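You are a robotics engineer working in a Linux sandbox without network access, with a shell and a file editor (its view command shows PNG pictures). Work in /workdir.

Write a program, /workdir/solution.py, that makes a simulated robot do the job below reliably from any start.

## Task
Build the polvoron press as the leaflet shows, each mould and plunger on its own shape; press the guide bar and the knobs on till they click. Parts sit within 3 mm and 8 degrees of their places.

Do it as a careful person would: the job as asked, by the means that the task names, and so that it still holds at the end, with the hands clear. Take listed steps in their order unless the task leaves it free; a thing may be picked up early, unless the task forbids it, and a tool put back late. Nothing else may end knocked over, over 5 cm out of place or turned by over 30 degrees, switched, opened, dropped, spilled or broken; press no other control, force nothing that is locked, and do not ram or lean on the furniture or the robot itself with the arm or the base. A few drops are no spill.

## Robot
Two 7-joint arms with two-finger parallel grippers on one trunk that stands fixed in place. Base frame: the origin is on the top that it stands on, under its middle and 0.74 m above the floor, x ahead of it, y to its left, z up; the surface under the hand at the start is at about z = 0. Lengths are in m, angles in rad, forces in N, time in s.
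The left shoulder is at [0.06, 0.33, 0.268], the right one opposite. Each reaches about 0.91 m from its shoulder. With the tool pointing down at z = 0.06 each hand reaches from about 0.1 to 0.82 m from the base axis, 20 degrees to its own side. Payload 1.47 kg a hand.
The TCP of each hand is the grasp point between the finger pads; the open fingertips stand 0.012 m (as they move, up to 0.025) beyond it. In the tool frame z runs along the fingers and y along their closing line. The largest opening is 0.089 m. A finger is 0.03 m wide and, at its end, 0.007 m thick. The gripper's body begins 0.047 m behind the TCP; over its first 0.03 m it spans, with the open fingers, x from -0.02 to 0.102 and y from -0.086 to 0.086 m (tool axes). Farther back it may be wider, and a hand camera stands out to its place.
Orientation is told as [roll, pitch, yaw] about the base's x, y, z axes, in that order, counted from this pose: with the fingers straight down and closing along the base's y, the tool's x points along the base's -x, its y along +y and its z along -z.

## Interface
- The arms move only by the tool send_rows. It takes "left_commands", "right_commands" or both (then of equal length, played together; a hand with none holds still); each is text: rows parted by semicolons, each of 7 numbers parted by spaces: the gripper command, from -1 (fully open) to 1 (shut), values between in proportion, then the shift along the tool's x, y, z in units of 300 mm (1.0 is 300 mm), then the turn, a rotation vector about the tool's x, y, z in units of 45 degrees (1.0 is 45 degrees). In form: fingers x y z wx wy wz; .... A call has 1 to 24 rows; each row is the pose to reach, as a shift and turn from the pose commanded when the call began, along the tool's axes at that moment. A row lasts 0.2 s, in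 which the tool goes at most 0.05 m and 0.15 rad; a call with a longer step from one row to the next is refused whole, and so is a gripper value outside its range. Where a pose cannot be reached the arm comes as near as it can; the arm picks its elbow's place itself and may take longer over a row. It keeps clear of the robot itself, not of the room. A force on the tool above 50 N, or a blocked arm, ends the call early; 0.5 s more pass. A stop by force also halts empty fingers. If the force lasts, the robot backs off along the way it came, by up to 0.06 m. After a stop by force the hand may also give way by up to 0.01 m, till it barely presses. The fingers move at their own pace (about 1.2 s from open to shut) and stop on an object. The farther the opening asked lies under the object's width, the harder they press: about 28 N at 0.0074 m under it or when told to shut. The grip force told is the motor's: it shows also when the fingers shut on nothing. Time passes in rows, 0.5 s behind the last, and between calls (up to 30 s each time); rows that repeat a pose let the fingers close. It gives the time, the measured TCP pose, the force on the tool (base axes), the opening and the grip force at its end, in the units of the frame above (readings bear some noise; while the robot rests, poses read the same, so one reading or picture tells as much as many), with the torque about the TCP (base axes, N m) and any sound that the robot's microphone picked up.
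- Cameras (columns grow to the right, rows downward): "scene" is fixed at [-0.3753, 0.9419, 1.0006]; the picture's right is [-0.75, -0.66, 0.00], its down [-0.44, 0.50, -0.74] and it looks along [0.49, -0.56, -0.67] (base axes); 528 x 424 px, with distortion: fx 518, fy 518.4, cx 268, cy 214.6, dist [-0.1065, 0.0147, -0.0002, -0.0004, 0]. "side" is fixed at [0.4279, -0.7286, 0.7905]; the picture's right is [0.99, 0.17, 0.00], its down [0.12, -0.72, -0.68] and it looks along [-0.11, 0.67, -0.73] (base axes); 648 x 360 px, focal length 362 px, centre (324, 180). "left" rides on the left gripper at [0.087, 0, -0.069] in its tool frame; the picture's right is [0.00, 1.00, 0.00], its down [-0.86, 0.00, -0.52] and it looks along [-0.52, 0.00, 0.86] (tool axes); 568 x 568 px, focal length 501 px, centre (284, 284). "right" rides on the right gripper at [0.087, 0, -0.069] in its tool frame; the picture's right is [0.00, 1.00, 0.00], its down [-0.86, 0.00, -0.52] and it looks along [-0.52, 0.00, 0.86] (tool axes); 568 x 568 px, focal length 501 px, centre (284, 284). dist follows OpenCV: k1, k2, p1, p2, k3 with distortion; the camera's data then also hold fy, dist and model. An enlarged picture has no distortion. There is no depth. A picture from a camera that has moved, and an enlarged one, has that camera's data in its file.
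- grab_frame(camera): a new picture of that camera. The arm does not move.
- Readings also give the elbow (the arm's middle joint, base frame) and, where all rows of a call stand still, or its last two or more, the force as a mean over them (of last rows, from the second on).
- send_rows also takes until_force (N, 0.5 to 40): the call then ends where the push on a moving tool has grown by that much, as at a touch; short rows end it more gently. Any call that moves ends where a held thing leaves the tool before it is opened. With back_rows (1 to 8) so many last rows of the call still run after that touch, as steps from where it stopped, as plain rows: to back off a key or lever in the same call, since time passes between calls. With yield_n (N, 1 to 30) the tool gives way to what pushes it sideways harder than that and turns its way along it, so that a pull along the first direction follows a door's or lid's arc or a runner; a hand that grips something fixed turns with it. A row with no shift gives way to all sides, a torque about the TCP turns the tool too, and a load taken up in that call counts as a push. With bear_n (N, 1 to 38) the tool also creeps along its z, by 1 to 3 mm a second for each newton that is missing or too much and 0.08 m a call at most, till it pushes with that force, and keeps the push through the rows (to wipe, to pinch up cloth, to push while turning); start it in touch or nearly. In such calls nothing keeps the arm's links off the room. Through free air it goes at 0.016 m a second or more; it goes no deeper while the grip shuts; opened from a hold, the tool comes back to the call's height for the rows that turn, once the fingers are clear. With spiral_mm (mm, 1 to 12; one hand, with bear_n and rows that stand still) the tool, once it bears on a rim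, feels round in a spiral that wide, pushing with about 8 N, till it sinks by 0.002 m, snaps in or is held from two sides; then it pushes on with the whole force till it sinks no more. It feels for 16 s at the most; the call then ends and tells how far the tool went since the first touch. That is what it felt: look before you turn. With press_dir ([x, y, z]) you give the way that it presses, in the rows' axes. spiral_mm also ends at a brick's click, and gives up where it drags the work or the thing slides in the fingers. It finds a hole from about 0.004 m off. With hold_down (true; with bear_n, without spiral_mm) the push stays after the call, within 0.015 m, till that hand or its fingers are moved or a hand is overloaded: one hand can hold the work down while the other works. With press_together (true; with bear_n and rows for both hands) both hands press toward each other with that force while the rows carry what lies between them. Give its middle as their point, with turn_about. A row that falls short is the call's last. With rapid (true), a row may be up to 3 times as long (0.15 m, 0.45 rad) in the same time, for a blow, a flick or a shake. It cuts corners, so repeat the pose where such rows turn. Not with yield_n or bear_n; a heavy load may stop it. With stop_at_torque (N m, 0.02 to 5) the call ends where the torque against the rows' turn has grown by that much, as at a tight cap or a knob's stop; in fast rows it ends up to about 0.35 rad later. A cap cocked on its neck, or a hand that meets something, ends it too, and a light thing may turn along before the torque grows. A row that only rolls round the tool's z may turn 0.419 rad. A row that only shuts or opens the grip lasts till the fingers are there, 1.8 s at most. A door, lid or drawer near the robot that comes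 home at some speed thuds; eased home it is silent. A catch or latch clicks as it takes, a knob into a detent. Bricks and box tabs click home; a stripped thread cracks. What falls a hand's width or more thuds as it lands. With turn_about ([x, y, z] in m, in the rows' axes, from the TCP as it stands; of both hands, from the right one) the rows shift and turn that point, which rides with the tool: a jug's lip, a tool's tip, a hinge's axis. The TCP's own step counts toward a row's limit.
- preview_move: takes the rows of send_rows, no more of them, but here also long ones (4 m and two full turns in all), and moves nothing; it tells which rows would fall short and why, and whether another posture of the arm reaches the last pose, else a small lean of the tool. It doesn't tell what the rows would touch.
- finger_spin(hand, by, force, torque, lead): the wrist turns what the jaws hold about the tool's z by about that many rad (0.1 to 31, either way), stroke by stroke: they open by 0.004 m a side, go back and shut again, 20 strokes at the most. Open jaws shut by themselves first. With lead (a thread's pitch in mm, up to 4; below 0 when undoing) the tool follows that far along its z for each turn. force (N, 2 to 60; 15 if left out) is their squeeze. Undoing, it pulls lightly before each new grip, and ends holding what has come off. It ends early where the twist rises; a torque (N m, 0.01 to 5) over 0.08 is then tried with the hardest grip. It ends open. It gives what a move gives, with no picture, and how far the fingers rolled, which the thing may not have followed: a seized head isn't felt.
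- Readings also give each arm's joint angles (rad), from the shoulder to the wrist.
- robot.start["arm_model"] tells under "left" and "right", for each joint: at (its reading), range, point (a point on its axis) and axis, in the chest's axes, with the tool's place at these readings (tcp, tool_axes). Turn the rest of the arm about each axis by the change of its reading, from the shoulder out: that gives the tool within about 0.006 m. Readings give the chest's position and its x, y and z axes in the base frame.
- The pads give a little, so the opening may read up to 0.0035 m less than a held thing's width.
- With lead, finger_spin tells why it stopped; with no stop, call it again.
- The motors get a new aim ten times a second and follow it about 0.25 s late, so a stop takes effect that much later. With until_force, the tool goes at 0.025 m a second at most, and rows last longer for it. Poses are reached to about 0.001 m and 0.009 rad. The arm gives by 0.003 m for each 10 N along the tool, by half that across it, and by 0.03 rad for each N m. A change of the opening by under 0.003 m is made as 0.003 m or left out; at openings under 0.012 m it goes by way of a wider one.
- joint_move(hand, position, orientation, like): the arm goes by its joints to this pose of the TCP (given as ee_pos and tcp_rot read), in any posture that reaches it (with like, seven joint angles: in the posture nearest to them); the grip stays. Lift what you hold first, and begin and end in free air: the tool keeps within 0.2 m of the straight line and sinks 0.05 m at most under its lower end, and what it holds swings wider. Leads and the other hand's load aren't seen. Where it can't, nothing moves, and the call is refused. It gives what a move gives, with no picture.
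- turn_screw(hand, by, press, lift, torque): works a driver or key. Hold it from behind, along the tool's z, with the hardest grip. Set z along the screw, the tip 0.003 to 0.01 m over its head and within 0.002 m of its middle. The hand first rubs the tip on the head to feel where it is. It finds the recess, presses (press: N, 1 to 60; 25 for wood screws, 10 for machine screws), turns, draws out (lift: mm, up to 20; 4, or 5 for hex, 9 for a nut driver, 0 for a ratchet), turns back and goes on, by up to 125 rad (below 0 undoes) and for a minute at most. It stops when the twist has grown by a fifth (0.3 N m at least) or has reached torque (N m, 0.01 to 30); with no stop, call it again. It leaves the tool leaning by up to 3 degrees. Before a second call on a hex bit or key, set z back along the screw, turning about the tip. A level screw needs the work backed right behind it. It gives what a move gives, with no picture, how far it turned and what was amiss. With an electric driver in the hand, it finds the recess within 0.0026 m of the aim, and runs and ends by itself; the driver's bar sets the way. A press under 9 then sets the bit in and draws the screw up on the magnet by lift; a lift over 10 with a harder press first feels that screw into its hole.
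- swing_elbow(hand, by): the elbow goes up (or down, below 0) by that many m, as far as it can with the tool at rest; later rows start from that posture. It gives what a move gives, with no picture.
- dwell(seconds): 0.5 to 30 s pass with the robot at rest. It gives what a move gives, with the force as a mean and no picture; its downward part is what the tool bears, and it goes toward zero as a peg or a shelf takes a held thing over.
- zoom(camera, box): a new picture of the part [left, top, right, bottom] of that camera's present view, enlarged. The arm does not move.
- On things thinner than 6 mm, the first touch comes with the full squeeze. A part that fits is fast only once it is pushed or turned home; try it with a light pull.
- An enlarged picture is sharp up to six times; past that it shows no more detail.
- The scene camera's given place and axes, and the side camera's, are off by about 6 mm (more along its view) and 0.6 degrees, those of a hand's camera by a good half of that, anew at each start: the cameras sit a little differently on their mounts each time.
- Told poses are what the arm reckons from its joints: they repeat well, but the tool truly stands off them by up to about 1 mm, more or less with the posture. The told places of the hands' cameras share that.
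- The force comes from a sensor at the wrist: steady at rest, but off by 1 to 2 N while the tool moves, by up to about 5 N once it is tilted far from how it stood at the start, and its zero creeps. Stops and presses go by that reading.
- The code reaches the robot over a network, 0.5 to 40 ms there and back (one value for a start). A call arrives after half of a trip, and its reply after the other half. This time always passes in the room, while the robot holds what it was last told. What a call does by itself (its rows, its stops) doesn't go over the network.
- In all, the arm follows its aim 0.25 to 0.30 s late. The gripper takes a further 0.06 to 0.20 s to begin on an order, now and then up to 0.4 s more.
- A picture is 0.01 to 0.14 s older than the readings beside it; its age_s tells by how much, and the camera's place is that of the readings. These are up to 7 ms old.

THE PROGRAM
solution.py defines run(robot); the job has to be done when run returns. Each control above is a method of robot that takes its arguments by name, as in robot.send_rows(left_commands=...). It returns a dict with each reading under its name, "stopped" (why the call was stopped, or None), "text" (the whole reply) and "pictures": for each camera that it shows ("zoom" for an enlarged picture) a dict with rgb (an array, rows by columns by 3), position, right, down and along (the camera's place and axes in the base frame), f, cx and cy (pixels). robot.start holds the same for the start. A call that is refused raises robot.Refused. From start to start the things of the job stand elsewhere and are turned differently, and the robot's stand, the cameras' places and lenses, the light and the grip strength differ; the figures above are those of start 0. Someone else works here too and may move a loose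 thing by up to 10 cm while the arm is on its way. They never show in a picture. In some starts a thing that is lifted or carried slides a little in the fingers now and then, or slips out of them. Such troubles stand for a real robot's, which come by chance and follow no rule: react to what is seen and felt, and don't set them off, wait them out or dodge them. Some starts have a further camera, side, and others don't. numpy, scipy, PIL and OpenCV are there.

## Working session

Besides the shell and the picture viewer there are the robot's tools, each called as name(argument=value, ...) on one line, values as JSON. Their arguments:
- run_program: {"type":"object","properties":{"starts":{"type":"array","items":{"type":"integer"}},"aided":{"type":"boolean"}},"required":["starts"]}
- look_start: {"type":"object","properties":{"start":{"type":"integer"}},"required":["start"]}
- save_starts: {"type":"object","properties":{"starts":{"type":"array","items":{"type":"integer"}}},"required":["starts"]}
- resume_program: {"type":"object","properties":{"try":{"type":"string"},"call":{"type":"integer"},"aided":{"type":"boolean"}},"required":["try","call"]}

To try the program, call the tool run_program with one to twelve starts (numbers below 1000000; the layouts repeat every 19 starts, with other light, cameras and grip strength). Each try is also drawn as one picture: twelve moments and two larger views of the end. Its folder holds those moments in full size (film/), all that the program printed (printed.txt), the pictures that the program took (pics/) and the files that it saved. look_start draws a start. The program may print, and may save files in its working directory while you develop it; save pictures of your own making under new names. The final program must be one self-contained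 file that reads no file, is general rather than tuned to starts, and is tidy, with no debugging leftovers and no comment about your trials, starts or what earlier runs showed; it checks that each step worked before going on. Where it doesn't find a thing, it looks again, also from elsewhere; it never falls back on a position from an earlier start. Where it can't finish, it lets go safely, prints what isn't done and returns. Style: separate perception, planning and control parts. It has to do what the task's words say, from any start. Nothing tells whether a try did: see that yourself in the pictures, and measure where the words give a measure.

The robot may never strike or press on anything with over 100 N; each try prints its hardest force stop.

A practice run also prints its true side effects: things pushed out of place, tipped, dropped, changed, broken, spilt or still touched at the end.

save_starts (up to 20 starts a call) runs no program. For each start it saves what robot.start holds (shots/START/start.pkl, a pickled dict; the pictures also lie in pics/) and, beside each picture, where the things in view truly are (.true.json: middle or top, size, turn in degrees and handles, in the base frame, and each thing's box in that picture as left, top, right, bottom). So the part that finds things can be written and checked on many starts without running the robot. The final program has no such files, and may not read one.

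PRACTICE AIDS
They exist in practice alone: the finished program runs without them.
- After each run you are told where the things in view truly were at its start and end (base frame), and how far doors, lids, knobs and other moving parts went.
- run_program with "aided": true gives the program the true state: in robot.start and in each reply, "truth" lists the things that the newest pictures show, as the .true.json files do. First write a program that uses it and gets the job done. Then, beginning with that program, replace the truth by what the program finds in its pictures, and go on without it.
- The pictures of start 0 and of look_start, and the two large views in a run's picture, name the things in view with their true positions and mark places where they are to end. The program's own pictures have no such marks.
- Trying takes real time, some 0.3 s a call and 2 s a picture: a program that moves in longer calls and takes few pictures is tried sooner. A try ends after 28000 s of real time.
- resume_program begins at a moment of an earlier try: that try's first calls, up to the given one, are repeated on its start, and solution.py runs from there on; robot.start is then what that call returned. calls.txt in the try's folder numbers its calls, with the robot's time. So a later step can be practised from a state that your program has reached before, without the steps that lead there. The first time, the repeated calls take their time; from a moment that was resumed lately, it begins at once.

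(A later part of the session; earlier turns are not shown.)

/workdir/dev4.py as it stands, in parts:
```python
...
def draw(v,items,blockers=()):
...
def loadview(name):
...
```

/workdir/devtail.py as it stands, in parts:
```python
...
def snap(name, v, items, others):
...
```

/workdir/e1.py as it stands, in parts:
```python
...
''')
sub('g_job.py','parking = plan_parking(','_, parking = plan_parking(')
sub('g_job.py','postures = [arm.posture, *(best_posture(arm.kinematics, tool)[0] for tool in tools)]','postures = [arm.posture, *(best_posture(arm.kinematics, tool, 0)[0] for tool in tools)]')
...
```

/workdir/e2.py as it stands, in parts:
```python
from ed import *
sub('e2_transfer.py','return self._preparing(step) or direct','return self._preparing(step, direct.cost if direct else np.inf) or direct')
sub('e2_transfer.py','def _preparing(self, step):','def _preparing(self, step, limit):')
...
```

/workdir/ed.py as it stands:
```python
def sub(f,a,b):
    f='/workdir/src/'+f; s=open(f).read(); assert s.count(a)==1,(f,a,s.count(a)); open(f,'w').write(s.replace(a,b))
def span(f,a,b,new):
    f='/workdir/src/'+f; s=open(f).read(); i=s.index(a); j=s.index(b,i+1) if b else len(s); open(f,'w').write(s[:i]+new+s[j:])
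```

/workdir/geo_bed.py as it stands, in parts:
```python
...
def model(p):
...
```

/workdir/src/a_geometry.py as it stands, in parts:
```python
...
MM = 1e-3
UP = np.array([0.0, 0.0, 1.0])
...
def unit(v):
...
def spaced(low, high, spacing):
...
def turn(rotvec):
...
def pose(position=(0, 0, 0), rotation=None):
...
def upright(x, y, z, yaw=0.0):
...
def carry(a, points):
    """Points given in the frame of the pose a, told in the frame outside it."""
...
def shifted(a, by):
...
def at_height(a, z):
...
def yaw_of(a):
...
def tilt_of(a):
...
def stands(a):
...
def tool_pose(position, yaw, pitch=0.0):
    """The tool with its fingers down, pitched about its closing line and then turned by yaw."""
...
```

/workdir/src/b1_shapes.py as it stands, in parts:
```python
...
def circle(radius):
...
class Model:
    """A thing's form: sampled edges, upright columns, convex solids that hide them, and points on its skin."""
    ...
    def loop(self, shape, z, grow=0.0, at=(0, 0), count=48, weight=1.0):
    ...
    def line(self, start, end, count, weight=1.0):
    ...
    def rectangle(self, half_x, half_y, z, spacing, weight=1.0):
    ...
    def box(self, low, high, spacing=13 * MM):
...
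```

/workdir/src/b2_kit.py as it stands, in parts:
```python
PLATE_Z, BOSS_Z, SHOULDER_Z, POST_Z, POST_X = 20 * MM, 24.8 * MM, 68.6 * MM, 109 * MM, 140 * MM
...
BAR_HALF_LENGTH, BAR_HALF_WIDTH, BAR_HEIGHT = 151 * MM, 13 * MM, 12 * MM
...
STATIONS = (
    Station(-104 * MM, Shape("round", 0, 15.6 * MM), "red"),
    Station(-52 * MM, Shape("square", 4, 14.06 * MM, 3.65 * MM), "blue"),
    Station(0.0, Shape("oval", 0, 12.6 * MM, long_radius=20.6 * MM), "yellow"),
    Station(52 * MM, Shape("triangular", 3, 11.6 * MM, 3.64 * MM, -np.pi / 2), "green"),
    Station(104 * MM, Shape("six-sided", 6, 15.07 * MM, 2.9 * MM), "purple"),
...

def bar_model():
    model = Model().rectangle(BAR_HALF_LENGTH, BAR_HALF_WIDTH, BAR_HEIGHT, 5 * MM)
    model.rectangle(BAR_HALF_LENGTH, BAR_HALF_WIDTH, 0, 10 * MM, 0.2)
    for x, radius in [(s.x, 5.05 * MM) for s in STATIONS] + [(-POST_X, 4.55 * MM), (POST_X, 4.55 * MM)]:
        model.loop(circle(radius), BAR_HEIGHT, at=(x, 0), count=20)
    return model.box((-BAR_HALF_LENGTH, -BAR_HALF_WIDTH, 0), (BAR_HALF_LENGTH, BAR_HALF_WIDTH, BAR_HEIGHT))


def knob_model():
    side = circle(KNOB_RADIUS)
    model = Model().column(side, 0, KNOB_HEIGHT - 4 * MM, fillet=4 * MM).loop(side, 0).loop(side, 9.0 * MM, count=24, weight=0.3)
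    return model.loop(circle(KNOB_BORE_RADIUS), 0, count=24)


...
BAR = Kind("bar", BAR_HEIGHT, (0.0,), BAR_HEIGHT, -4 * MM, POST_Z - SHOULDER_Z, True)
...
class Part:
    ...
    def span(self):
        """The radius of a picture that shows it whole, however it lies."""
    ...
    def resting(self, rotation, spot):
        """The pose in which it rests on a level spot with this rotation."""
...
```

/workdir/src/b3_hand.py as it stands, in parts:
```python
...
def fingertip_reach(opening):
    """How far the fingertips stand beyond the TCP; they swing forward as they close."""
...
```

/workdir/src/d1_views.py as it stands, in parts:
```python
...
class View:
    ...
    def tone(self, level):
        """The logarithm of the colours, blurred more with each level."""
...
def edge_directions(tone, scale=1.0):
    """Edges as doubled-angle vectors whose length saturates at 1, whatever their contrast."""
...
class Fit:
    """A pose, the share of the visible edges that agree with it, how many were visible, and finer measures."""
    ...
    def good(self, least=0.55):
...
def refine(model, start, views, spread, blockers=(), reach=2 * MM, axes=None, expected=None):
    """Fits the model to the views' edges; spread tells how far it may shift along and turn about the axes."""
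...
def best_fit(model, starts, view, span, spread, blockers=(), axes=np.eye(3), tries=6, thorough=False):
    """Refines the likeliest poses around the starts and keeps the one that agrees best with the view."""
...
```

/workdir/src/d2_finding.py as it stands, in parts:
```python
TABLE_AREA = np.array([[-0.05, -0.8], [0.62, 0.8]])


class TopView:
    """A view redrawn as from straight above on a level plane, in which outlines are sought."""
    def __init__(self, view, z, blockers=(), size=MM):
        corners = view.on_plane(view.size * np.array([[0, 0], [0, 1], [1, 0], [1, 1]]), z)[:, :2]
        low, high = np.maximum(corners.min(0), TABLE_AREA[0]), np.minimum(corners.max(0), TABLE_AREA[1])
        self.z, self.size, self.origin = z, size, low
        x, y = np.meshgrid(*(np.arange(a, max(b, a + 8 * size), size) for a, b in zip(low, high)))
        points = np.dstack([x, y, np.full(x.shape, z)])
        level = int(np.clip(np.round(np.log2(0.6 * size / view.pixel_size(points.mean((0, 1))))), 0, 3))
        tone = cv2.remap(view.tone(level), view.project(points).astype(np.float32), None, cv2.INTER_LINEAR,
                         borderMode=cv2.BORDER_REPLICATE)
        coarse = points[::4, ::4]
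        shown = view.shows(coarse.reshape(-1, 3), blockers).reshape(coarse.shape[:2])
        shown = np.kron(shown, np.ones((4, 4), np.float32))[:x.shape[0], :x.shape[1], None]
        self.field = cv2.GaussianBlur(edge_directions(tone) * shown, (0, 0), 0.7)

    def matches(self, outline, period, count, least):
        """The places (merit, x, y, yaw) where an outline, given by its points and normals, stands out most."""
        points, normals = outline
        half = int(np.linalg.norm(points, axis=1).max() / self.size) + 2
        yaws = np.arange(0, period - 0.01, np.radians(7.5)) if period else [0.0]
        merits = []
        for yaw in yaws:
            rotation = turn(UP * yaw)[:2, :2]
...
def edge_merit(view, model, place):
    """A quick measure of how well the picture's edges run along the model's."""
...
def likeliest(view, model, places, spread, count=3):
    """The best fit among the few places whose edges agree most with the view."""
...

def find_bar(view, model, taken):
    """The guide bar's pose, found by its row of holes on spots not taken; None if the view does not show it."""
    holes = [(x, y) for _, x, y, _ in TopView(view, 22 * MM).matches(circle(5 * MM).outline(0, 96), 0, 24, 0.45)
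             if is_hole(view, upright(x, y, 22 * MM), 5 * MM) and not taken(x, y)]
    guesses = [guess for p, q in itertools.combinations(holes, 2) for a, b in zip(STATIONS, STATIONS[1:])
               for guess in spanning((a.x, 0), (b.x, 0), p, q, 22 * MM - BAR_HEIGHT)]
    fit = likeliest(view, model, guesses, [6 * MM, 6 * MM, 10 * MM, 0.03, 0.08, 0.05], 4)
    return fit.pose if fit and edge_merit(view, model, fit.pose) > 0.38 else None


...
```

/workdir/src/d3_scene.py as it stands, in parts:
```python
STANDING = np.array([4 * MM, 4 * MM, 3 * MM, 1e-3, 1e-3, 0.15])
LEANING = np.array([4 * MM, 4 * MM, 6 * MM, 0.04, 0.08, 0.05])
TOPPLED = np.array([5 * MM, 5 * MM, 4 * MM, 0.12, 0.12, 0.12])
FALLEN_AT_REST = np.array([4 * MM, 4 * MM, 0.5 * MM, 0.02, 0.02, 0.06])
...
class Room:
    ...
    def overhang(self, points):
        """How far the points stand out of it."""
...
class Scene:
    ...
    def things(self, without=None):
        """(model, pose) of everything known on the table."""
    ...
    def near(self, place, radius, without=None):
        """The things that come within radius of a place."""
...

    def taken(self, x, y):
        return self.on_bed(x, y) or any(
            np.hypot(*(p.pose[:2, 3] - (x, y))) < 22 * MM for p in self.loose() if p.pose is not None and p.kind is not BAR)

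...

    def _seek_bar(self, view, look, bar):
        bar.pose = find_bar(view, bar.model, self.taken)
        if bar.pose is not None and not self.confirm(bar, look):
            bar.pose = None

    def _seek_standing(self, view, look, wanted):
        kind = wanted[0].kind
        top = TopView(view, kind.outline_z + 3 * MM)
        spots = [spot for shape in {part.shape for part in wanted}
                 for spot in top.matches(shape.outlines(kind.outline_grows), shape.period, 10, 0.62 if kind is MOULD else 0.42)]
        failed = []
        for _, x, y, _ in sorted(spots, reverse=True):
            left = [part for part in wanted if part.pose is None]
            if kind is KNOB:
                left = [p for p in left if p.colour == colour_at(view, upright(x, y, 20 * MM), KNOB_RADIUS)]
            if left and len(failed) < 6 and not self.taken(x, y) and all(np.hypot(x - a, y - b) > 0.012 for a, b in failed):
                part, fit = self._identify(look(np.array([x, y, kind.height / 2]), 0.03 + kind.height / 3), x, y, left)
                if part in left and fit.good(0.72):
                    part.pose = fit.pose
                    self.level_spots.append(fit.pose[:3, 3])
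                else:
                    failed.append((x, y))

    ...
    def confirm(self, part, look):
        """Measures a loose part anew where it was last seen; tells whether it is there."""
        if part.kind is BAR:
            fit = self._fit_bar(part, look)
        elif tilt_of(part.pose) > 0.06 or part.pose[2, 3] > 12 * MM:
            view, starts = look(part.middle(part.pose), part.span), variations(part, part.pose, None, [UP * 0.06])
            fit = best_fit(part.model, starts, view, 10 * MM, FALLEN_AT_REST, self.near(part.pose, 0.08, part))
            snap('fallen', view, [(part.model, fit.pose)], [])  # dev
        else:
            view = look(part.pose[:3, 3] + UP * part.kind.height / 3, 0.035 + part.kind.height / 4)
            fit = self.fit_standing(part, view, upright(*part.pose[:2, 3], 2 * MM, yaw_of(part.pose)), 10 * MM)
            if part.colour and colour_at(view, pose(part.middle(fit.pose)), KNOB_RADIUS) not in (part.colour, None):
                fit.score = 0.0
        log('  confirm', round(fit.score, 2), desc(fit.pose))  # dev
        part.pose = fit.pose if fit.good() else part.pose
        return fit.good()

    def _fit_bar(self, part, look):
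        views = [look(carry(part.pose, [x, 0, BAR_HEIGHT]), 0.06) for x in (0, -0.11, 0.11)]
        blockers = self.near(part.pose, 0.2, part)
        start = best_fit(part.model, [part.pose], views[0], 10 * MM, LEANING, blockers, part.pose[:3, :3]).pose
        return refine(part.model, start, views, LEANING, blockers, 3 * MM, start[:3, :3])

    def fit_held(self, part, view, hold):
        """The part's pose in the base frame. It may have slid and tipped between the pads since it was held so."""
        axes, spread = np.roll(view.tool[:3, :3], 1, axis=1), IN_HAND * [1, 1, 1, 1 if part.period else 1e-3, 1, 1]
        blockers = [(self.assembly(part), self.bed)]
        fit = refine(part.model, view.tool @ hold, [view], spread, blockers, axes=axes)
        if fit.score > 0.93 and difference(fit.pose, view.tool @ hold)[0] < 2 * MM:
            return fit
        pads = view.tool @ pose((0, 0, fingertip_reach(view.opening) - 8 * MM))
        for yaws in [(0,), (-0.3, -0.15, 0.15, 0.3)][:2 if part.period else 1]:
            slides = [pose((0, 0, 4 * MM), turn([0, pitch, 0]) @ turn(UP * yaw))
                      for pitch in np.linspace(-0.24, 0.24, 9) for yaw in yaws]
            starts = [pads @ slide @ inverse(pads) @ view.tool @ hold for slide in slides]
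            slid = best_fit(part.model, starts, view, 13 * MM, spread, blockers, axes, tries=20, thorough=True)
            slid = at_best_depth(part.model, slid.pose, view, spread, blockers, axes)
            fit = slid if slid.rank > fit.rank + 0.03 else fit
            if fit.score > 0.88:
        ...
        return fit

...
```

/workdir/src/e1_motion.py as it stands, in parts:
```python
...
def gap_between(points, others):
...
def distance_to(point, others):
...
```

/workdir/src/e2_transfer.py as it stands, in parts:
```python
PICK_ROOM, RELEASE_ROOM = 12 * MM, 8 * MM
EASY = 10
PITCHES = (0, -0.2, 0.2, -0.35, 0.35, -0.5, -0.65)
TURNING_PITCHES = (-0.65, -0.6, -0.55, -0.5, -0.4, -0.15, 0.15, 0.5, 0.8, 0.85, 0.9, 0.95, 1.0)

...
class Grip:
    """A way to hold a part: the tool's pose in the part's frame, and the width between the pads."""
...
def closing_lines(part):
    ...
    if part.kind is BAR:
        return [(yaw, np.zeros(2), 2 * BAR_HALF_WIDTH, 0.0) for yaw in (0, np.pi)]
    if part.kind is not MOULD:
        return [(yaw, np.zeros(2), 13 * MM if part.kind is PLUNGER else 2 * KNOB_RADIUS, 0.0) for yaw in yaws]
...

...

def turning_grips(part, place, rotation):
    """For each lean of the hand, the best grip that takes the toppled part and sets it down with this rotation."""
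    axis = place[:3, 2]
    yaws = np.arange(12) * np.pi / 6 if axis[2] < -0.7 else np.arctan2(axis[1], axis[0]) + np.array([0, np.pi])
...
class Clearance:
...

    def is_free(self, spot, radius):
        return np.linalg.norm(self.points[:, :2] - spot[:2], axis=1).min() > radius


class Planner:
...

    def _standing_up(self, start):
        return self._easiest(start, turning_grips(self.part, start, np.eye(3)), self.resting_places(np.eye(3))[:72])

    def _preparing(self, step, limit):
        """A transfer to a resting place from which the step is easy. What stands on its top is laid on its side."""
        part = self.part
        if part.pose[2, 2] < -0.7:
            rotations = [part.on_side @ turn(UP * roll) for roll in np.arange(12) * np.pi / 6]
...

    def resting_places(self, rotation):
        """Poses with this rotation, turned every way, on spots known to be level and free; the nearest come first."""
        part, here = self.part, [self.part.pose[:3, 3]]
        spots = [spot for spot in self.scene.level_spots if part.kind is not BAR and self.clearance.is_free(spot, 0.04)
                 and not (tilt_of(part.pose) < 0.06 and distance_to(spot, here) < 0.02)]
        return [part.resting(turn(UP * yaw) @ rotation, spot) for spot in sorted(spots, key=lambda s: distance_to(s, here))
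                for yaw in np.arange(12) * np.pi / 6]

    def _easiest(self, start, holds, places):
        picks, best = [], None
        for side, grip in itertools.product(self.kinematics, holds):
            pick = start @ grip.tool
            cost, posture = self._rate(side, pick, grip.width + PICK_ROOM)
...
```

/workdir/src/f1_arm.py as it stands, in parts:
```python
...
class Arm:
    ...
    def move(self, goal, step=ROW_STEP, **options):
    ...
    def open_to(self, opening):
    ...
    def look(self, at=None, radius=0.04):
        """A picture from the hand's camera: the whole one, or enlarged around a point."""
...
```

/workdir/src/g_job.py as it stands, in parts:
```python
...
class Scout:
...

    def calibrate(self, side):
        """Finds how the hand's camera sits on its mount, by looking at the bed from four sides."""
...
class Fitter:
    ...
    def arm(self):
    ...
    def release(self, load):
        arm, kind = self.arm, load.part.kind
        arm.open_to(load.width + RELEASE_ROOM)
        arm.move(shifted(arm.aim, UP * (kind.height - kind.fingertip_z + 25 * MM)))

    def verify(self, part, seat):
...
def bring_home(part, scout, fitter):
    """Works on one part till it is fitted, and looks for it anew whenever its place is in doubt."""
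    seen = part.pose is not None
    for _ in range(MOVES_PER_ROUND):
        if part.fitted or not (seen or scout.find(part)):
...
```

View /workdir/view/a.png

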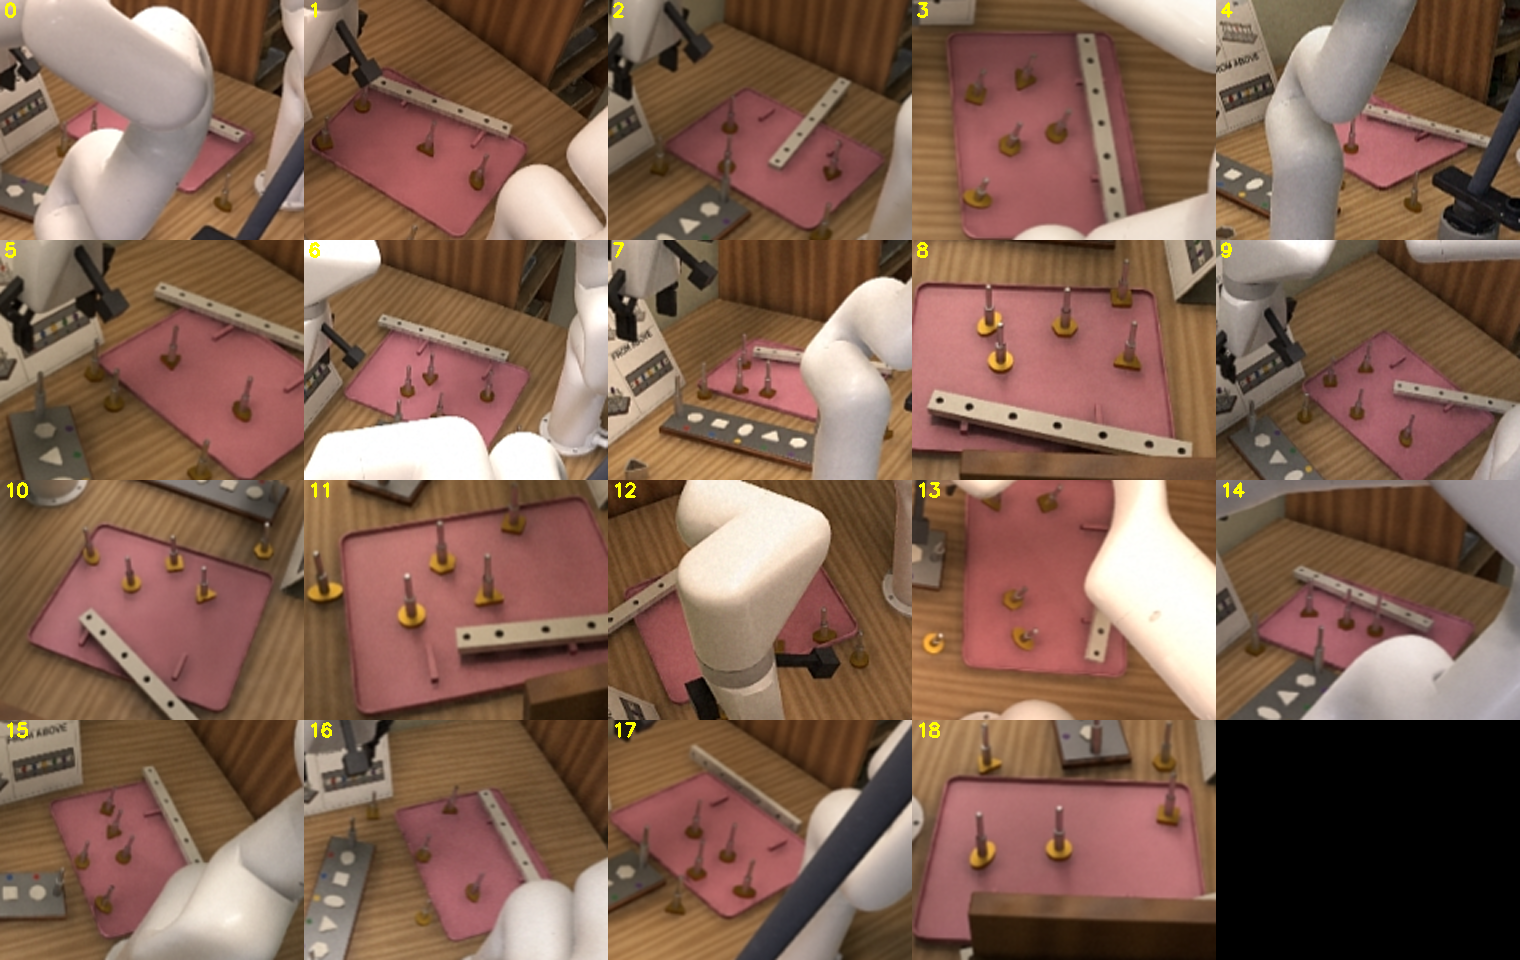

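```bash
cd /workdir && sed -n 1,239p src/d1_views.py | grep -nE "^class |^def |    def |\"\"\"" | cut -c1-150; grep -n -A12 "def tone" src/d1_views.py; grep -n -B1 -A6 "def good" src/d1_views.py; grep -n -A3 "def stands\|def tool_pose\|def tool_yaw\|def yaw_of\|def turned_about" src/a_geometry.py; grep -nE "    def " src/b1_shapes.py | tail -12
```

```text
1:def picture_pose(picture):
6:class View:
7:    """A picture from a hand's camera, with the poses of the tool and of the camera."""
9:    def __init__(self, picture, tool, mount, opening):
17:    def shifted(self, step):
22:    def project(self, points):
26:    def pixel_size(self, point):
29:    def on_plane(self, pixels, z):
34:    def shows(self, points, blockers=()):
35:        """Which points lie in the picture, clear of the fingers and of the (model, pose) blockers."""
44:    def colours(self, points):
48:    def tone(self, level):
49:        """The logarithm of the colours, blurred more with each level."""
54:    def direction_field(self, level, blur):
60:    def nearest_edges(self, pixels, normals, reach):
61:        """For each pixel: how far along its normal the likeliest edge lies, and how clear it is (0 to 1)."""
80:def edge_directions(tone, scale=1.0):
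81:    """Edges as doubled-angle vectors whose length saturates at 1, whatever their contrast."""
88:def doubled(normals):
92:def visible_edges(view, model, place, blockers):
93:    """The model's edge points that the view shows: base-frame points, pixel normals and weights."""
105:class EdgeMatch:
106:    """How far a model's edge points lie off the picture's edges, and how a twist would change that."""
116:    def make(cls, view, model, place, blockers, reach):
125:    def slopes(self, pivot):
126:        """The change of the misses with a shift along, and a turn about, the axes of the pose pivot."""
130:    def trust(self, misses, reach):
131:        """Robust weights; neighbouring points err together, so a view counts as a few dozen readings."""
136:    def agreement(self):
139:    def evenness(self):
140:        """The share of the edges that agree in the direction in which it is least."""
144:    def closeness(self):
148:def twist(values):
152:def solve_twists(matches, slopes, values, spread, reach):
153:    """The robust least-squares step of the values, which are expected to lie within spread of zero."""
165:class Fit:
166:    """A pose, the share of the visible edges that agree with it, how many were visible, and finer measures."""
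173:    def good(self, least=0.55):
177:def refine(model, start, views, spread, blockers=(), reach=2 * MM, axes=None, expected=None):
178:    """Fits the model to the views' edges; spread tells how far it may shift along and turn about the axes."""
197:def best_of(fits):
201:def at_best_depth(model, start, view, spread, blockers, axes=None):
202:    """Refines the pose from several distances along the line of sight, and keeps the best."""
208:def crossing(eyes, points):
209:    """Where the lines from the eyes through the points come nearest, and the step from each line to there."""
215:def search(model, starts, view, span, blockers=(), axes=np.eye(3)):
216:    """Slides each start pose over the first two axes; gives the poses where edges agree most, the best first."""
232:def best_fit(model, starts, view, span, spread, blockers=(), axes=np.eye(3), tries=6, thorough=False):
233:    """Refines the likeliest poses around the starts and keeps the one that agrees best with the view."""
48:    def tone(self, level):
49-        """The logarithm of the colours, blurred more with each level."""
50-        if level not in self._tones:
51-            self._tones[level] = cv2.GaussianBlur(np.log(self.rgb + np.float32(20)), (0, 0), 0.7 * 2 ** level)
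52-        return self._tones[level]
53-
54-    def direction_field(self, level, blur):
55-        key = level, round(blur, 1)
56-        if key not in self._fields:
57-            self._fields[key] = cv2.GaussianBlur(edge_directions(self.tone(level), 2 ** level), (0, 0), blur)
58-        return self._fields[key]
59-
60-    def nearest_edges(self, pixels, normals, reach):
172-
173:    def good(self, least=0.55):
174-        return self.score >= least and self.support >= 15
175-
176-
177-def refine(model, start, views, spread, blockers=(), reach=2 * MM, axes=None, expected=None):
178-    """Fits the model to the views' edges; spread tells how far it may shift along and turn about the axes."""
179-    expected = start if expected is None else expected
81:def yaw_of(a):
82-    return np.arctan2(a[1, 0] - a[0, 1], a[0, 0] + a[1, 1])
83-
84-
--
89:def stands(a):
90-    return tilt_of(a) < 0.7
91-
92-
93:def turned_about(a, point, rotvec):
94-    return pose(point, turn(rotvec)) @ shifted(a, -point)
95-
96-
--
107:def tool_pose(position, yaw, pitch=0.0):
108-    """The tool with its fingers down, pitched about its closing line and then turned by yaw."""
109-    return pose(position, turn(UP * yaw) @ turn([0, pitch, 0]) @ FINGERS_DOWN)
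110-
--
112:def tool_yaw(tool):
113-    return np.arctan2(-tool[0, 1], tool[1, 1])
30:    def outlines(self, grows):
51:    def __init__(self):
55:    def _add(self, points, tangents, weight):
61:    def loop(self, shape, z, grow=0.0, at=(0, 0), count=48, weight=1.0):
65:    def line(self, start, end, count, weight=1.0):
70:    def rectangle(self, half_x, half_y, z, spacing, weight=1.0):
76:    def prism(self, shape, low, high, grow=0.0, at=(0, 0)):
84:    def box(self, low, high, spacing=13 * MM):
90:    def include(self, other, place):
99:    def column(self, shape, low, high, grow=0.0, at=(0, 0), weight=1.0, fillet=0.0):
106:    def edges(self, eye):
118:    def hides(self, points, eye, margin=-0.4 * MM):
```

```bash
cd /workdir && cat > e3.py <<'E'
from ed import *
sub('b2_kit.py','''        model.loop(circle(radius), BAR_HEIGHT, at=(x, 0), count=20)
''','''        model.loop(circle(radius), BAR_HEIGHT, at=(x, 0), count=20)
    for x, y in itertools.product((-BAR_HALF_LENGTH, BAR_HALF_LENGTH), (-BAR_HALF_WIDTH, BAR_HALF_WIDTH)):
        model.line((x, y, 0), (x, y, BAR_HEIGHT), 4, 0.5)
''')
sub('d2_finding.py','''        self.field = cv2.GaussianBlur(edge_directions(tone) * shown, (0, 0), 0.7)
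''','''        self.field = cv2.GaussianBlur(edge_directions(tone) * shown, (0, 0), 0.7)
        self.light = np.clip(40 * tone[..., 1] * shown[..., 0], 0, 255).astype(np.uint8)

    def pale_strips(self):
        """The points of each narrow patch that is paler than what lies around it."""
        pale = self.light > cv2.medianBlur(self.light, int(35 * MM / self.size) * 2 + 1) + 8.0
        count, labels = cv2.connectedComponents(cv2.morphologyEx(np.uint8(pale), cv2.MORPH_OPEN, np.ones((5, 5))))
        return [self.origin + np.argwhere(labels == label)[:, ::-1] * self.size for label in range(1, count)]
''')
sub('d2_finding.py','''def find_bar(view, model, taken):
    """The guide bar's pose, found by its row of holes on spots not taken; None if the view does not show it."""''',
'''def find_bar_by_holes(view, model, taken):
    """The pose of a guide bar that lies flat on spots not taken; None if the view does not show it."""''')
sub('d2_finding.py','''def calibrate(''','''def find_bar_by_colour(view, model, taken):
    """The same for a bar that lies flat or stands on its edge, and shows as a long pale strip."""
    fits = []
    for points in TopView(view, 25 * MM).pale_strips():
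        middle = points.mean(0)
        heading = np.linalg.svd(points - middle, full_matrices=False)[2][0]
        frame = upright(*middle, 0, np.arctan2(heading[1], heading[0]))
        along, across = ((points - middle) @ frame[:2, :2]).T
        if 0.18 < np.ptp(along) < 0.35 and np.ptp(across) < 0.05 and not taken(*middle):
            for roll, height in ((0, BAR_HEIGHT / 2), (np.pi / 2, BAR_HALF_WIDTH), (-np.pi / 2, BAR_HALF_WIDTH)):
                starts = [frame @ pose((x, 0, level + height), turn([roll, 0, 0])) @ pose(-UP * BAR_HEIGHT / 2)
                          for x in (along.min() + BAR_HALF_LENGTH, along.max() - BAR_HALF_LENGTH) for level in (0, 14 * MM)]
                fits.append(best_fit(model, starts, view, 14 * MM, LEANING, axes=frame[:3, :3], tries=4))
    fit = max(fits, key=lambda fit: edge_merit(view, model, fit.pose), default=None)
    log('    strip', [(round(edge_merit(view, model, f.pose), 2), round(f.score, 2), desc(f.pose)) for f in fits])  # dev
    return fit.pose if fit and fit.good() else None


def calibrate(''')
sub('d3_scene.py','LEANING = np.array([4 * MM, 4 * MM, 6 * MM, 0.04, 0.08, 0.05])\n','')
sub('d2_finding.py','TABLE_AREA = np.array([[-0.05, -0.8], [0.62, 0.8]])\n','TABLE_AREA = np.array([[-0.05, -0.8], [0.62, 0.8]])\nLEANING = np.array([4 * MM, 4 * MM, 6 * MM, 0.04, 0.08, 0.05])\n')
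span('d3_scene.py','    def _seek_bar(','    def _seek_standing','''    def _seek_bar(self, view, look, bar):
        best = Fit(None)
        for find in (find_bar_by_holes, find_bar_by_colour):
            guess = find(view, bar.model, self.taken) if best.score < 0.85 else None
            if guess is not None:
                best = max(best, self._fit_bar(bar, guess, look), key=lambda fit: fit.score)
                log('    bar', round(best.score, 2), desc(best.pose))  # dev
        bar.pose = best.pose if best.good() else None

''')
span('d3_scene.py','    def _fit_bar(','    def fit_held','''    def _fit_bar(self, part, guess, look):
        views = [look(carry(guess, [x, 0, BAR_HEIGHT]), 0.06) for x in (0, -0.11, 0.11)]
        blockers, axes = self.near(guess, 0.2, part), turn(UP * np.arctan2(guess[1, 0], guess[0, 0]))
        start = best_fit(part.model, [guess], views[0], 10 * MM, LEANING, blockers, axes).pose
        fit = refine(part.model, start, views, LEANING, blockers, 3 * MM, axes)
        if not stands(guess): snap('bar', views[1], [(part.model, fit.pose)], [])  # dev
        return fit

''')
sub('d3_scene.py','fit = self._fit_bar(part, look)','fit = self._fit_bar(part, part.pose, look)')
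sub('d3_scene.py','''    def taken(self, x, y):''','''    def beside_bed(self):
        """Spots on the bare table along the bed's long sides."""
        return [carry(at_height(self.bed, 0), [0, y, 0]) for y in (-0.14, -0.11, 0.11, 0.14)]

    def taken(self, x, y):''')

sub('e2_transfer.py','''        return [(yaw, np.zeros(2), 2 * BAR_HALF_WIDTH, 0.0) for yaw in (0, np.pi)]
''','''        return [(yaw, (x, 0), 2 * BAR_HALF_WIDTH, 3.0 * (x != 0)) for yaw in (0, np.pi) for x in BAR_GRIP_SPOTS]
''')
sub('e2_transfer.py','EASY = 10\n','EASY = 10\nBAR_GRIP_SPOTS, BAR_TIPPING = (0, -26 * MM, 26 * MM), 0.62\n')
sub('e2_transfer.py','''def turning_grips(part, place, rotation):
    """For each lean of the hand, the best grip that takes the toppled part and sets it down with this rotation."""
''','''def edge_grips(place):
    """Grips on the upper edge of a guide bar that stands on its edge."""
    middle = pose(UP * BAR_HEIGHT / 2, turn([-np.sign(place[2, 1]) * np.pi / 2, 0, 0]))
    for x, yaw, pitch in itertools.product(BAR_GRIP_SPOTS, (0, np.pi), PITCHES[:3]):
        tool = tool_pose((x, 0, 3 * MM), yaw, pitch) @ pose((0, 0, -fingertip_reach(BAR_HEIGHT)))
        yield Grip(middle @ tool, BAR_HEIGHT, 3.0 * (x != 0) + 5 * abs(pitch))


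def turning_grips(part, place, rotation):
    """For each lean of the hand, the best grip that takes the toppled part and sets it down with this rotation."""
    if part.kind is BAR:
        yield from edge_grips(place)
        return
''')
sub('e2_transfer.py','''    def is_free(self, spot, radius):
        return np.linalg.norm(self.points[:, :2] - spot[:2], axis=1).min() > radius
''','''    def is_free(self, points):
        """Whether something may be put down on these points: ahead of the arms' feet, and clear of all things."""
        return (points[:, 0].min() > 0.13 and self.room.overhang(points) < -0.02
                and gap_between(points[:, :2], self.points[:, :2]) > 0.04)
''')
span('e2_transfer.py','    def _standing_up(','    def _preparing','''    def _standing_up(self, start):
        """A toppled part is set upright. The bar is set down leaning so far that it tips onto its broad side."""
        lean = np.sign(start[2, 1]) * (np.pi / 2 - BAR_TIPPING) if self.part.kind is BAR else 0
        rotation = turn([lean, 0, 0])
        return self._easiest(start, turning_grips(self.part, start, rotation), self.resting_places(rotation)[:72])

''')
span('e2_transfer.py','    def resting_places(','    def _easiest','''    def resting_places(self, rotation):
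        """Poses with this rotation, turned every way, on spots known to be level and free; the nearest come first."""
        scene, part, here = self.scene, self.part, [self.part.pose[:3, 3]]
        spots = [spot for spot in scene.beside_bed() + (scene.level_spots if part.kind is not BAR else [])
                 if tilt_of(part.pose) > 0.06 or distance_to(spot, here) > 0.02]
        places = [part.resting(turn(UP * yaw) @ rotation, spot) for spot in sorted(spots, key=lambda s: distance_to(s, here))
                  for yaw in yaw_of(scene.bed) + np.arange(12) * np.pi / 6]
        reach = BAR_HALF_LENGTH if part.kind is BAR else 0
        axis = [(x, 0, part.kind.height / 2) for x in spaced(-reach, reach, 0.03)]
        return [place for place in places if self.clearance.is_free(carry(place, axis))]

''')
sub('g_job.py','''        arm.open_to(load.width + RELEASE_ROOM)
        arm.move(shifted(arm.aim, UP * (kind.height - kind.fingertip_z + 25 * MM)))''','''        arm.open_to(load.width + RELEASE_ROOM)
        along_pads = unit(UP - arm.aim[2, 1] * arm.aim[:3, 1])
        arm.move(shifted(arm.aim, along_pads * (kind.height - kind.fingertip_z + 25 * MM)))''')
E
python3 e3.py; grep -n -A3 "def spaced" src/*.py; sed -n 65,69p src/b1_shapes.py; cat > t33.py <<'E'
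exec(open('/workdir/pl.py').read())
def log(*a): print(*a)
def desc(P): return '(%.0f %.0f %.0f h%.1f t%.0f)' % (*(P[:3, 3] * 1000), np.degrees(np.arctan2(P[1,0],P[0,0])), np.degrees(tilt_of(P)))
M=bar_model()
for r,a,b in (('017_start55',39,50),('017_start77',31,42)):
    for i in range(a,b):
        v=loadview(f'runs/{r}/v{i:03d}_find');t0=time.time();print(r[-2:],i,end='');g=find_bar_by_colour(v,M,lambda x,y:False)
E
python3 t33.py | cut -c1-220
```

```text
src/a_geometry.py:32:def spaced(low, high, spacing):
src/a_geometry.py-33-    return np.linspace(low, high, int(np.ceil((high - low) / spacing - 1e-6)) + 1)
src/a_geometry.py-34-
src/a_geometry.py-35-
    def line(self, start, end, count, weight=1.0):
        start, end = np.array(start, float), np.array(end, float)
        points = start + np.outer((np.arange(count) + 0.5) / count, end - start)
        return self._add(points, np.tile(unit(end - start), (count, 1)), weight)

55 39    strip []
55 40    strip [(0.2, np.float64(0.33), '(374 83 15 h0.0 t1)'), (0.1, np.float64(0.37), '(362 84 28 h1.7 t90)'), (0.37, np.float64(0.46), '(348 73 9 h0.5 t92)')]
55 41    strip []
55 42    strip [(0.23, np.float64(0.5), '(429 -568 -4 h180.0 t3)'), (0.61, np.float64(0.8), '(436 -575 12 h179.1 t90)'), (0.46, np.float64(1.0), '(436 -563 19 h178.9 t91)')]
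55 43    strip []
55 44    strip []
55 45    strip [(0.41, np.float64(0.64), '(331 -109 8 h89.7 t2)'), (0.08, np.float64(0.22), '(323 -117 29 h89.7 t93)'), (0.24, np.float64(0.57), '(335 -133 13 h88.3 t93)')]
55 46    strip []
55 47    strip []
55 48    strip []
55 49    strip []
77 31    strip [(0.14, np.float64(0.51), '(404 -534 13 h23.3 t1)'), (0.72, np.float64(0.93), '(398 -524 14 h23.4 t93)'), (0.4, np.float64(0.96), '(398 -537 29 h23.3 t88)')]
77 32    strip [(0.26, np.float64(0.65), '(400 -531 18 h23.0 t3)'), (0.27, np.float64(1.0), '(402 -521 32 h23.0 t90)'), (0.47, np.float64(0.99), '(398 -539 27 h22.7 t90)')]
77 33    strip []
77 34    strip []
77 35    strip [(0.15, np.float64(0.51), '(396 -540 0 h23.1 t1)'), (0.42, np.float64(0.98), '(393 -527 29 h23.1 t91)'), (0.41, np.float64(0.51), '(408 -549 31 h23.1 t90)')]
77 36    strip []
77 37    strip []
77 38    strip []
77 39    strip []
77 40    strip []
77 41    strip [(0.16, np.float64(0.38), '(405 -535 -0 h21.5 t1)'), (0.26, np.float64(0.97), '(389 -525 34 h23.0 t90)'), (0.27, np.float64(0.55), '(395 -535 26 h21.5 t90)'), (0.17, np.float64(0.35), '(535 -204 14 h90.7 t
```

```bash
cd /workdir && cat > e4.py <<'E'
from ed import *
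span('b2_kit.py','def bar_model():','def knob_model','''@functools.cache
def bar_model(underside=0.1):
    """The guide bar; the edges of its underside count for so much."""
    model = Model()
    for z, weight in ((BAR_HEIGHT, 1.0), (0, underside)):
        model.rectangle(BAR_HALF_LENGTH, BAR_HALF_WIDTH, z, 5 * MM, weight)
        for x, radius in [(s.x, 5.05 * MM) for s in STATIONS] + [(-POST_X, 4.55 * MM), (POST_X, 4.55 * MM)]:
            model.loop(circle(radius), z, at=(x, 0), count=20, weight=weight)
    for x, y in itertools.product((-BAR_HALF_LENGTH, BAR_HALF_LENGTH), (-BAR_HALF_WIDTH, BAR_HALF_WIDTH)):
        model.line((x, y, 0), (x, y, BAR_HEIGHT), 5, underside)
    return model.box((-BAR_HALF_LENGTH, -BAR_HALF_WIDTH, 0), (BAR_HALF_LENGTH, BAR_HALF_WIDTH, BAR_HEIGHT))


''')
span('d2_finding.py','def find_bar_by_colour','def calibrate','''def find_bar_by_colour(view, taken):
    """The same for a bar that lies flat or stands on its edge, and shows as a long pale strip."""
    model, fits = bar_model(1.0), []
    for points in TopView(view, 25 * MM).pale_strips():
        middle = points.mean(0)
        heading = np.linalg.svd(points - middle, full_matrices=False)[2][0]
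        frame = upright(*middle, 0, np.arctan2(heading[1], heading[0]))
        along, across = ((points - middle) @ frame[:2, :2]).T
        if 0.18 < np.ptp(along) < 0.35 and np.ptp(across) < 0.05 and not taken(*middle):
            for roll, height in ((0, BAR_HEIGHT / 2), (np.pi / 2, BAR_HALF_WIDTH)):
                starts = [frame @ pose((x, 0, level + height), turn([roll, 0, 0])) @ pose(-UP * BAR_HEIGHT / 2)
                          for x in (along.min() + BAR_HALF_LENGTH, along.max() - BAR_HALF_LENGTH)
                          for level in (0, 7 * MM, 14 * MM)]
                fits.append(best_fit(model, starts, view, 14 * MM, LEANING, axes=frame[:3, :3], tries=8, thorough=True))
    fit = max(fits, key=lambda fit: edge_merit(view, model, fit.pose), default=None)
    log('    strip', [(round(edge_merit(view, model, f.pose), 2), float(round(f.score, 2)), desc(f.pose)) for f in fits])  # dev
    return fit.pose if fit and fit.good(0.7) else None


''')
sub('d2_finding.py','def find_bar_by_holes(view, model, taken):','def find_bar_by_holes(view, taken):')
sub('d2_finding.py','''    fit = likeliest(view, model, guesses, [6 * MM, 6 * MM, 10 * MM, 0.03, 0.08, 0.05], 4)
    return fit.pose if fit and edge_merit(view, model, fit.pose) > 0.38 else None''','''    fit = likeliest(view, bar_model(), guesses, [6 * MM, 6 * MM, 10 * MM, 0.03, 0.08, 0.05], 4)
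    return fit.pose if fit and edge_merit(view, bar_model(), fit.pose) > 0.38 else None''')
sub('d3_scene.py','find(view, bar.model, self.taken)','find(view, self.taken)')
sub('d3_scene.py','''        start = best_fit(part.model, [guess], views[0], 10 * MM, LEANING, blockers, axes).pose
        fit = refine(part.model, start, views, LEANING, blockers, 3 * MM, axes)
        if not stands(guess): snap('bar', views[1], [(part.model, fit.pose)], [])  # dev
''','''        model = part.model if stands(guess) else bar_model(1.0)
        start = best_fit(model, [guess], views[0], 10 * MM, LEANING, blockers, axes).pose
        fit = refine(model, start, views, LEANING, blockers, 3 * MM, axes)
        if not stands(guess): snap('bar', views[1], [(model, fit.pose)], [])  # dev
''')
E
python3 e4.py; sed -i 's/find_bar_by_colour(v,M,/find_bar_by_colour(v,/' t33.py; cat >> t33.py <<'E'
        if g is not None: cv2.imwrite(f'view/b{r[-2:]}_{i}.png',draw(v,[(bar_model(1.0),g)]))
E
rm -f view/b[0-9]*; python3 t33.py | grep -v '\[\]' | cut -c1-200; sed -n 61,64p src/b1_shapes.py; sed -n 70,75p src/b1_shapes.py;  python3 mg.py 3 500 view/b[0-9]*.png
```

```text
55 40    strip [(0.26, 0.47, '(345 71 2 h-0.4 t2)'), (0.25, 0.38, '(348 85 9 h0.5 t89)')]
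55 42    strip [(0.24, 0.58, '(423 -565 3 h179.7 t4)'), (0.55, 0.85, '(436 -573 31 h178.9 t90)')]
55 45    strip [(0.24, 0.49, '(332 -120 11 h88.3 t3)'), (0.17, 0.47, '(324 -78 13 h88.7 t87)')]
77 31    strip [(0.21, 0.45, '(402 -520 2 h23.5 t3)'), (0.6, 0.9, '(394 -526 29 h23.3 t91)')]
77 32    strip [(0.24, 0.62, '(346 -565 2 h23.0 t8)'), (0.41, 0.99, '(393 -526 29 h23.1 t90)')]
77 35    strip [(0.18, 0.57, '(405 -537 -0 h23.1 t5)'), (0.42, 0.77, '(393 -527 29 h23.1 t91)')]
77 41    strip [(0.12, 0.29, '(398 -537 6 h20.6 t1)'), (0.23, 0.53, '(391 -524 27 h21.4 t90)'), (0.17, 0.46, '(541 -203 17 h90.3 t2)'), (0.21, 0.55, '(533 -214 11 h90.7 t84)')]
    def loop(self, shape, z, grow=0.0, at=(0, 0), count=48, weight=1.0):
        points, normals = shape.outline(grow, count)
        return self._add(np.c_[points + at, np.full(count, z)], np.cross(UP, np.c_[normals, np.zeros(count)]), weight)

    def rectangle(self, half_x, half_y, z, spacing, weight=1.0):
        corners = [(half_x, half_y, z), (-half_x, half_y, z), (-half_x, -half_y, z), (half_x, -half_y, z)]
        for i, start in enumerate(corners):
            self.line(start, corners[(i + 1) % 4], int(2 * (half_y if i % 2 else half_x) / spacing) + 3, weight)
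        return self
```

View /workdir/view/a.png

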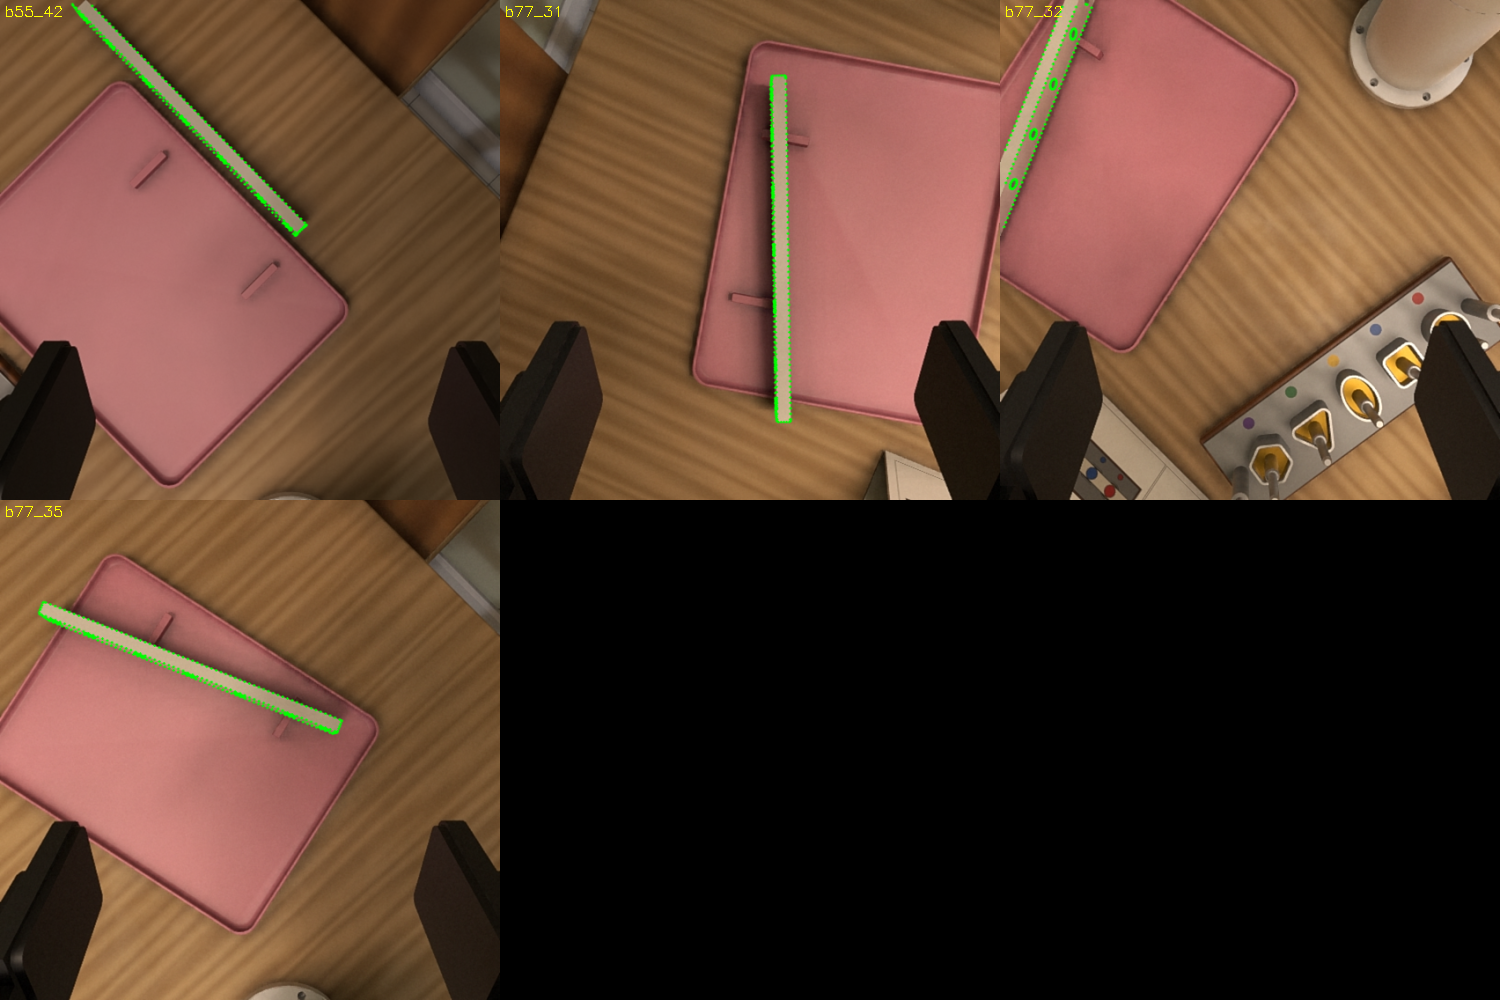

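```bash
cd /workdir && python3 - <<'E'
from ed import *
sub('g_job.py','    seen = part.pose is not None\n','    seen = part.pose is not None and stands(part.pose)\n')
E
grep -nE "calibrated|plan round pl|SETBACK|settle|confirm|MOVED" runs/017_start49/log.txt | sed 's/array//g; s/np.float64//g; s/  */ /g' | cut -c1-130 | awk '/plan round/{f=1} f' | head -22; ls runs/017_start49 | grep -E "(fallen|settle)_d.jpg" | head -12 | tr '\n' ' '; F=$(ls runs/017_start49/*{settle,fallen}_d.jpg | sort | head -8); python3 mg.py 4 380 $F
```

```text
130:[347s c286] plan round plunger right 1.92 (265.6 -535.3 4.5 y-0.0 t0.1) -180.0 -125.0 pitch [-0. 0.] (282.5 -287.4 24.5 y54.9 
131:[355s c291] confirm 0.98 (265.5 -534.1 3.6 y-0.0 t0.1)
132:[359s c294] confirm 0.99 (265.5 -534.4 3.5 y-0.0 t0.1)
135:[367s c299] MOVED round plunger [ 265. -534. 43.] [ 270. -506. 44.] tilt 39
137:[368s c300] MOVED round plunger [ 270. -506. 44.] [ 278. -470. 14.] tilt 100
140:[369s c301] SETBACK round plunger it slipped out of the fingers
146:[392s c319] settle 0.82 0.71 0.65 3 (269.5 -507.5 21.3 y54.5 t99.7)
147:[392s c319] plan round plunger right 7.43 (269.5 -507.5 21.3 y54.5 t99.7) -103.0 83.0 pitch [-0.6 1.14] (368.9 3.8 3.7 y-120.0
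148:[403s c324] confirm 0.97 (269.1 -508.1 20.8 y54.3 t99.9)
149:[405s c327] confirm 0.96 (269.2 -507.7 20.8 y54.1 t100.2)
156:[427s c338] MOVED round plunger [367. 7. 84.] [386. -42. 23.] tilt 85
167:[471s c369] settle 0.97 0.81 0.78 3 (339.0 -200.3 24.1 y8.8 t0.1)
168:[471s c369] plan round plunger right 6.26 (339.0 -200.3 24.1 y8.8 t0.1) 129.0 55.0 pitch [0.35 0.35] (282.5 -287.4 24.5 y-65.1
169:[481s c373] confirm 1.0 (339.7 -200.7 24.0 y8.8 t0.2)
170:[481s c374] SETBACK round plunger it is not where it was
176:[502s c391] settle 0.99 0.9 0.79 3 (339.8 -200.3 24.8 y-22.2 t0.1)
177:[502s c391] plan round plunger right 5.8 (339.8 -200.3 24.8 y-22.2 t0.1) 128.0 55.0 pitch [0.35 0.35] (282.5 -287.4 24.5 y-95.
178:[511s c395] confirm 1.0 (339.7 -200.9 24.7 y-25.6 t0.3)
179:[511s c396] SETBACK round plunger it is not where it was
185:[532s c413] settle 0.88 0.02 0.63 3 (339.8 -200.7 21.2 y11.2 t0.1)
186:[532s c413] plan round plunger right 8.05 (339.8 -200.7 21.2 y11.2 t0.1) -94.0 -155.0 pitch [-0.65 -0.65] (282.5 -287.4 24.5 y
187:[543s c418] confirm 0.89 (337.9 -209.2 21.0 y11.1 t0.7)
v023_settle_d.jpg v024_settle_d.jpg v025_settle_d.jpg v026_fallen_d.jpg v027_fallen_d.jpg v031_settle_d.jpg v032_settle_d.jpg v033_settle_d.jpg v034_fallen_d.jpg v037_settle_d.jpg v038_settle_d.jpg v039_settle_d.jpg 
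```

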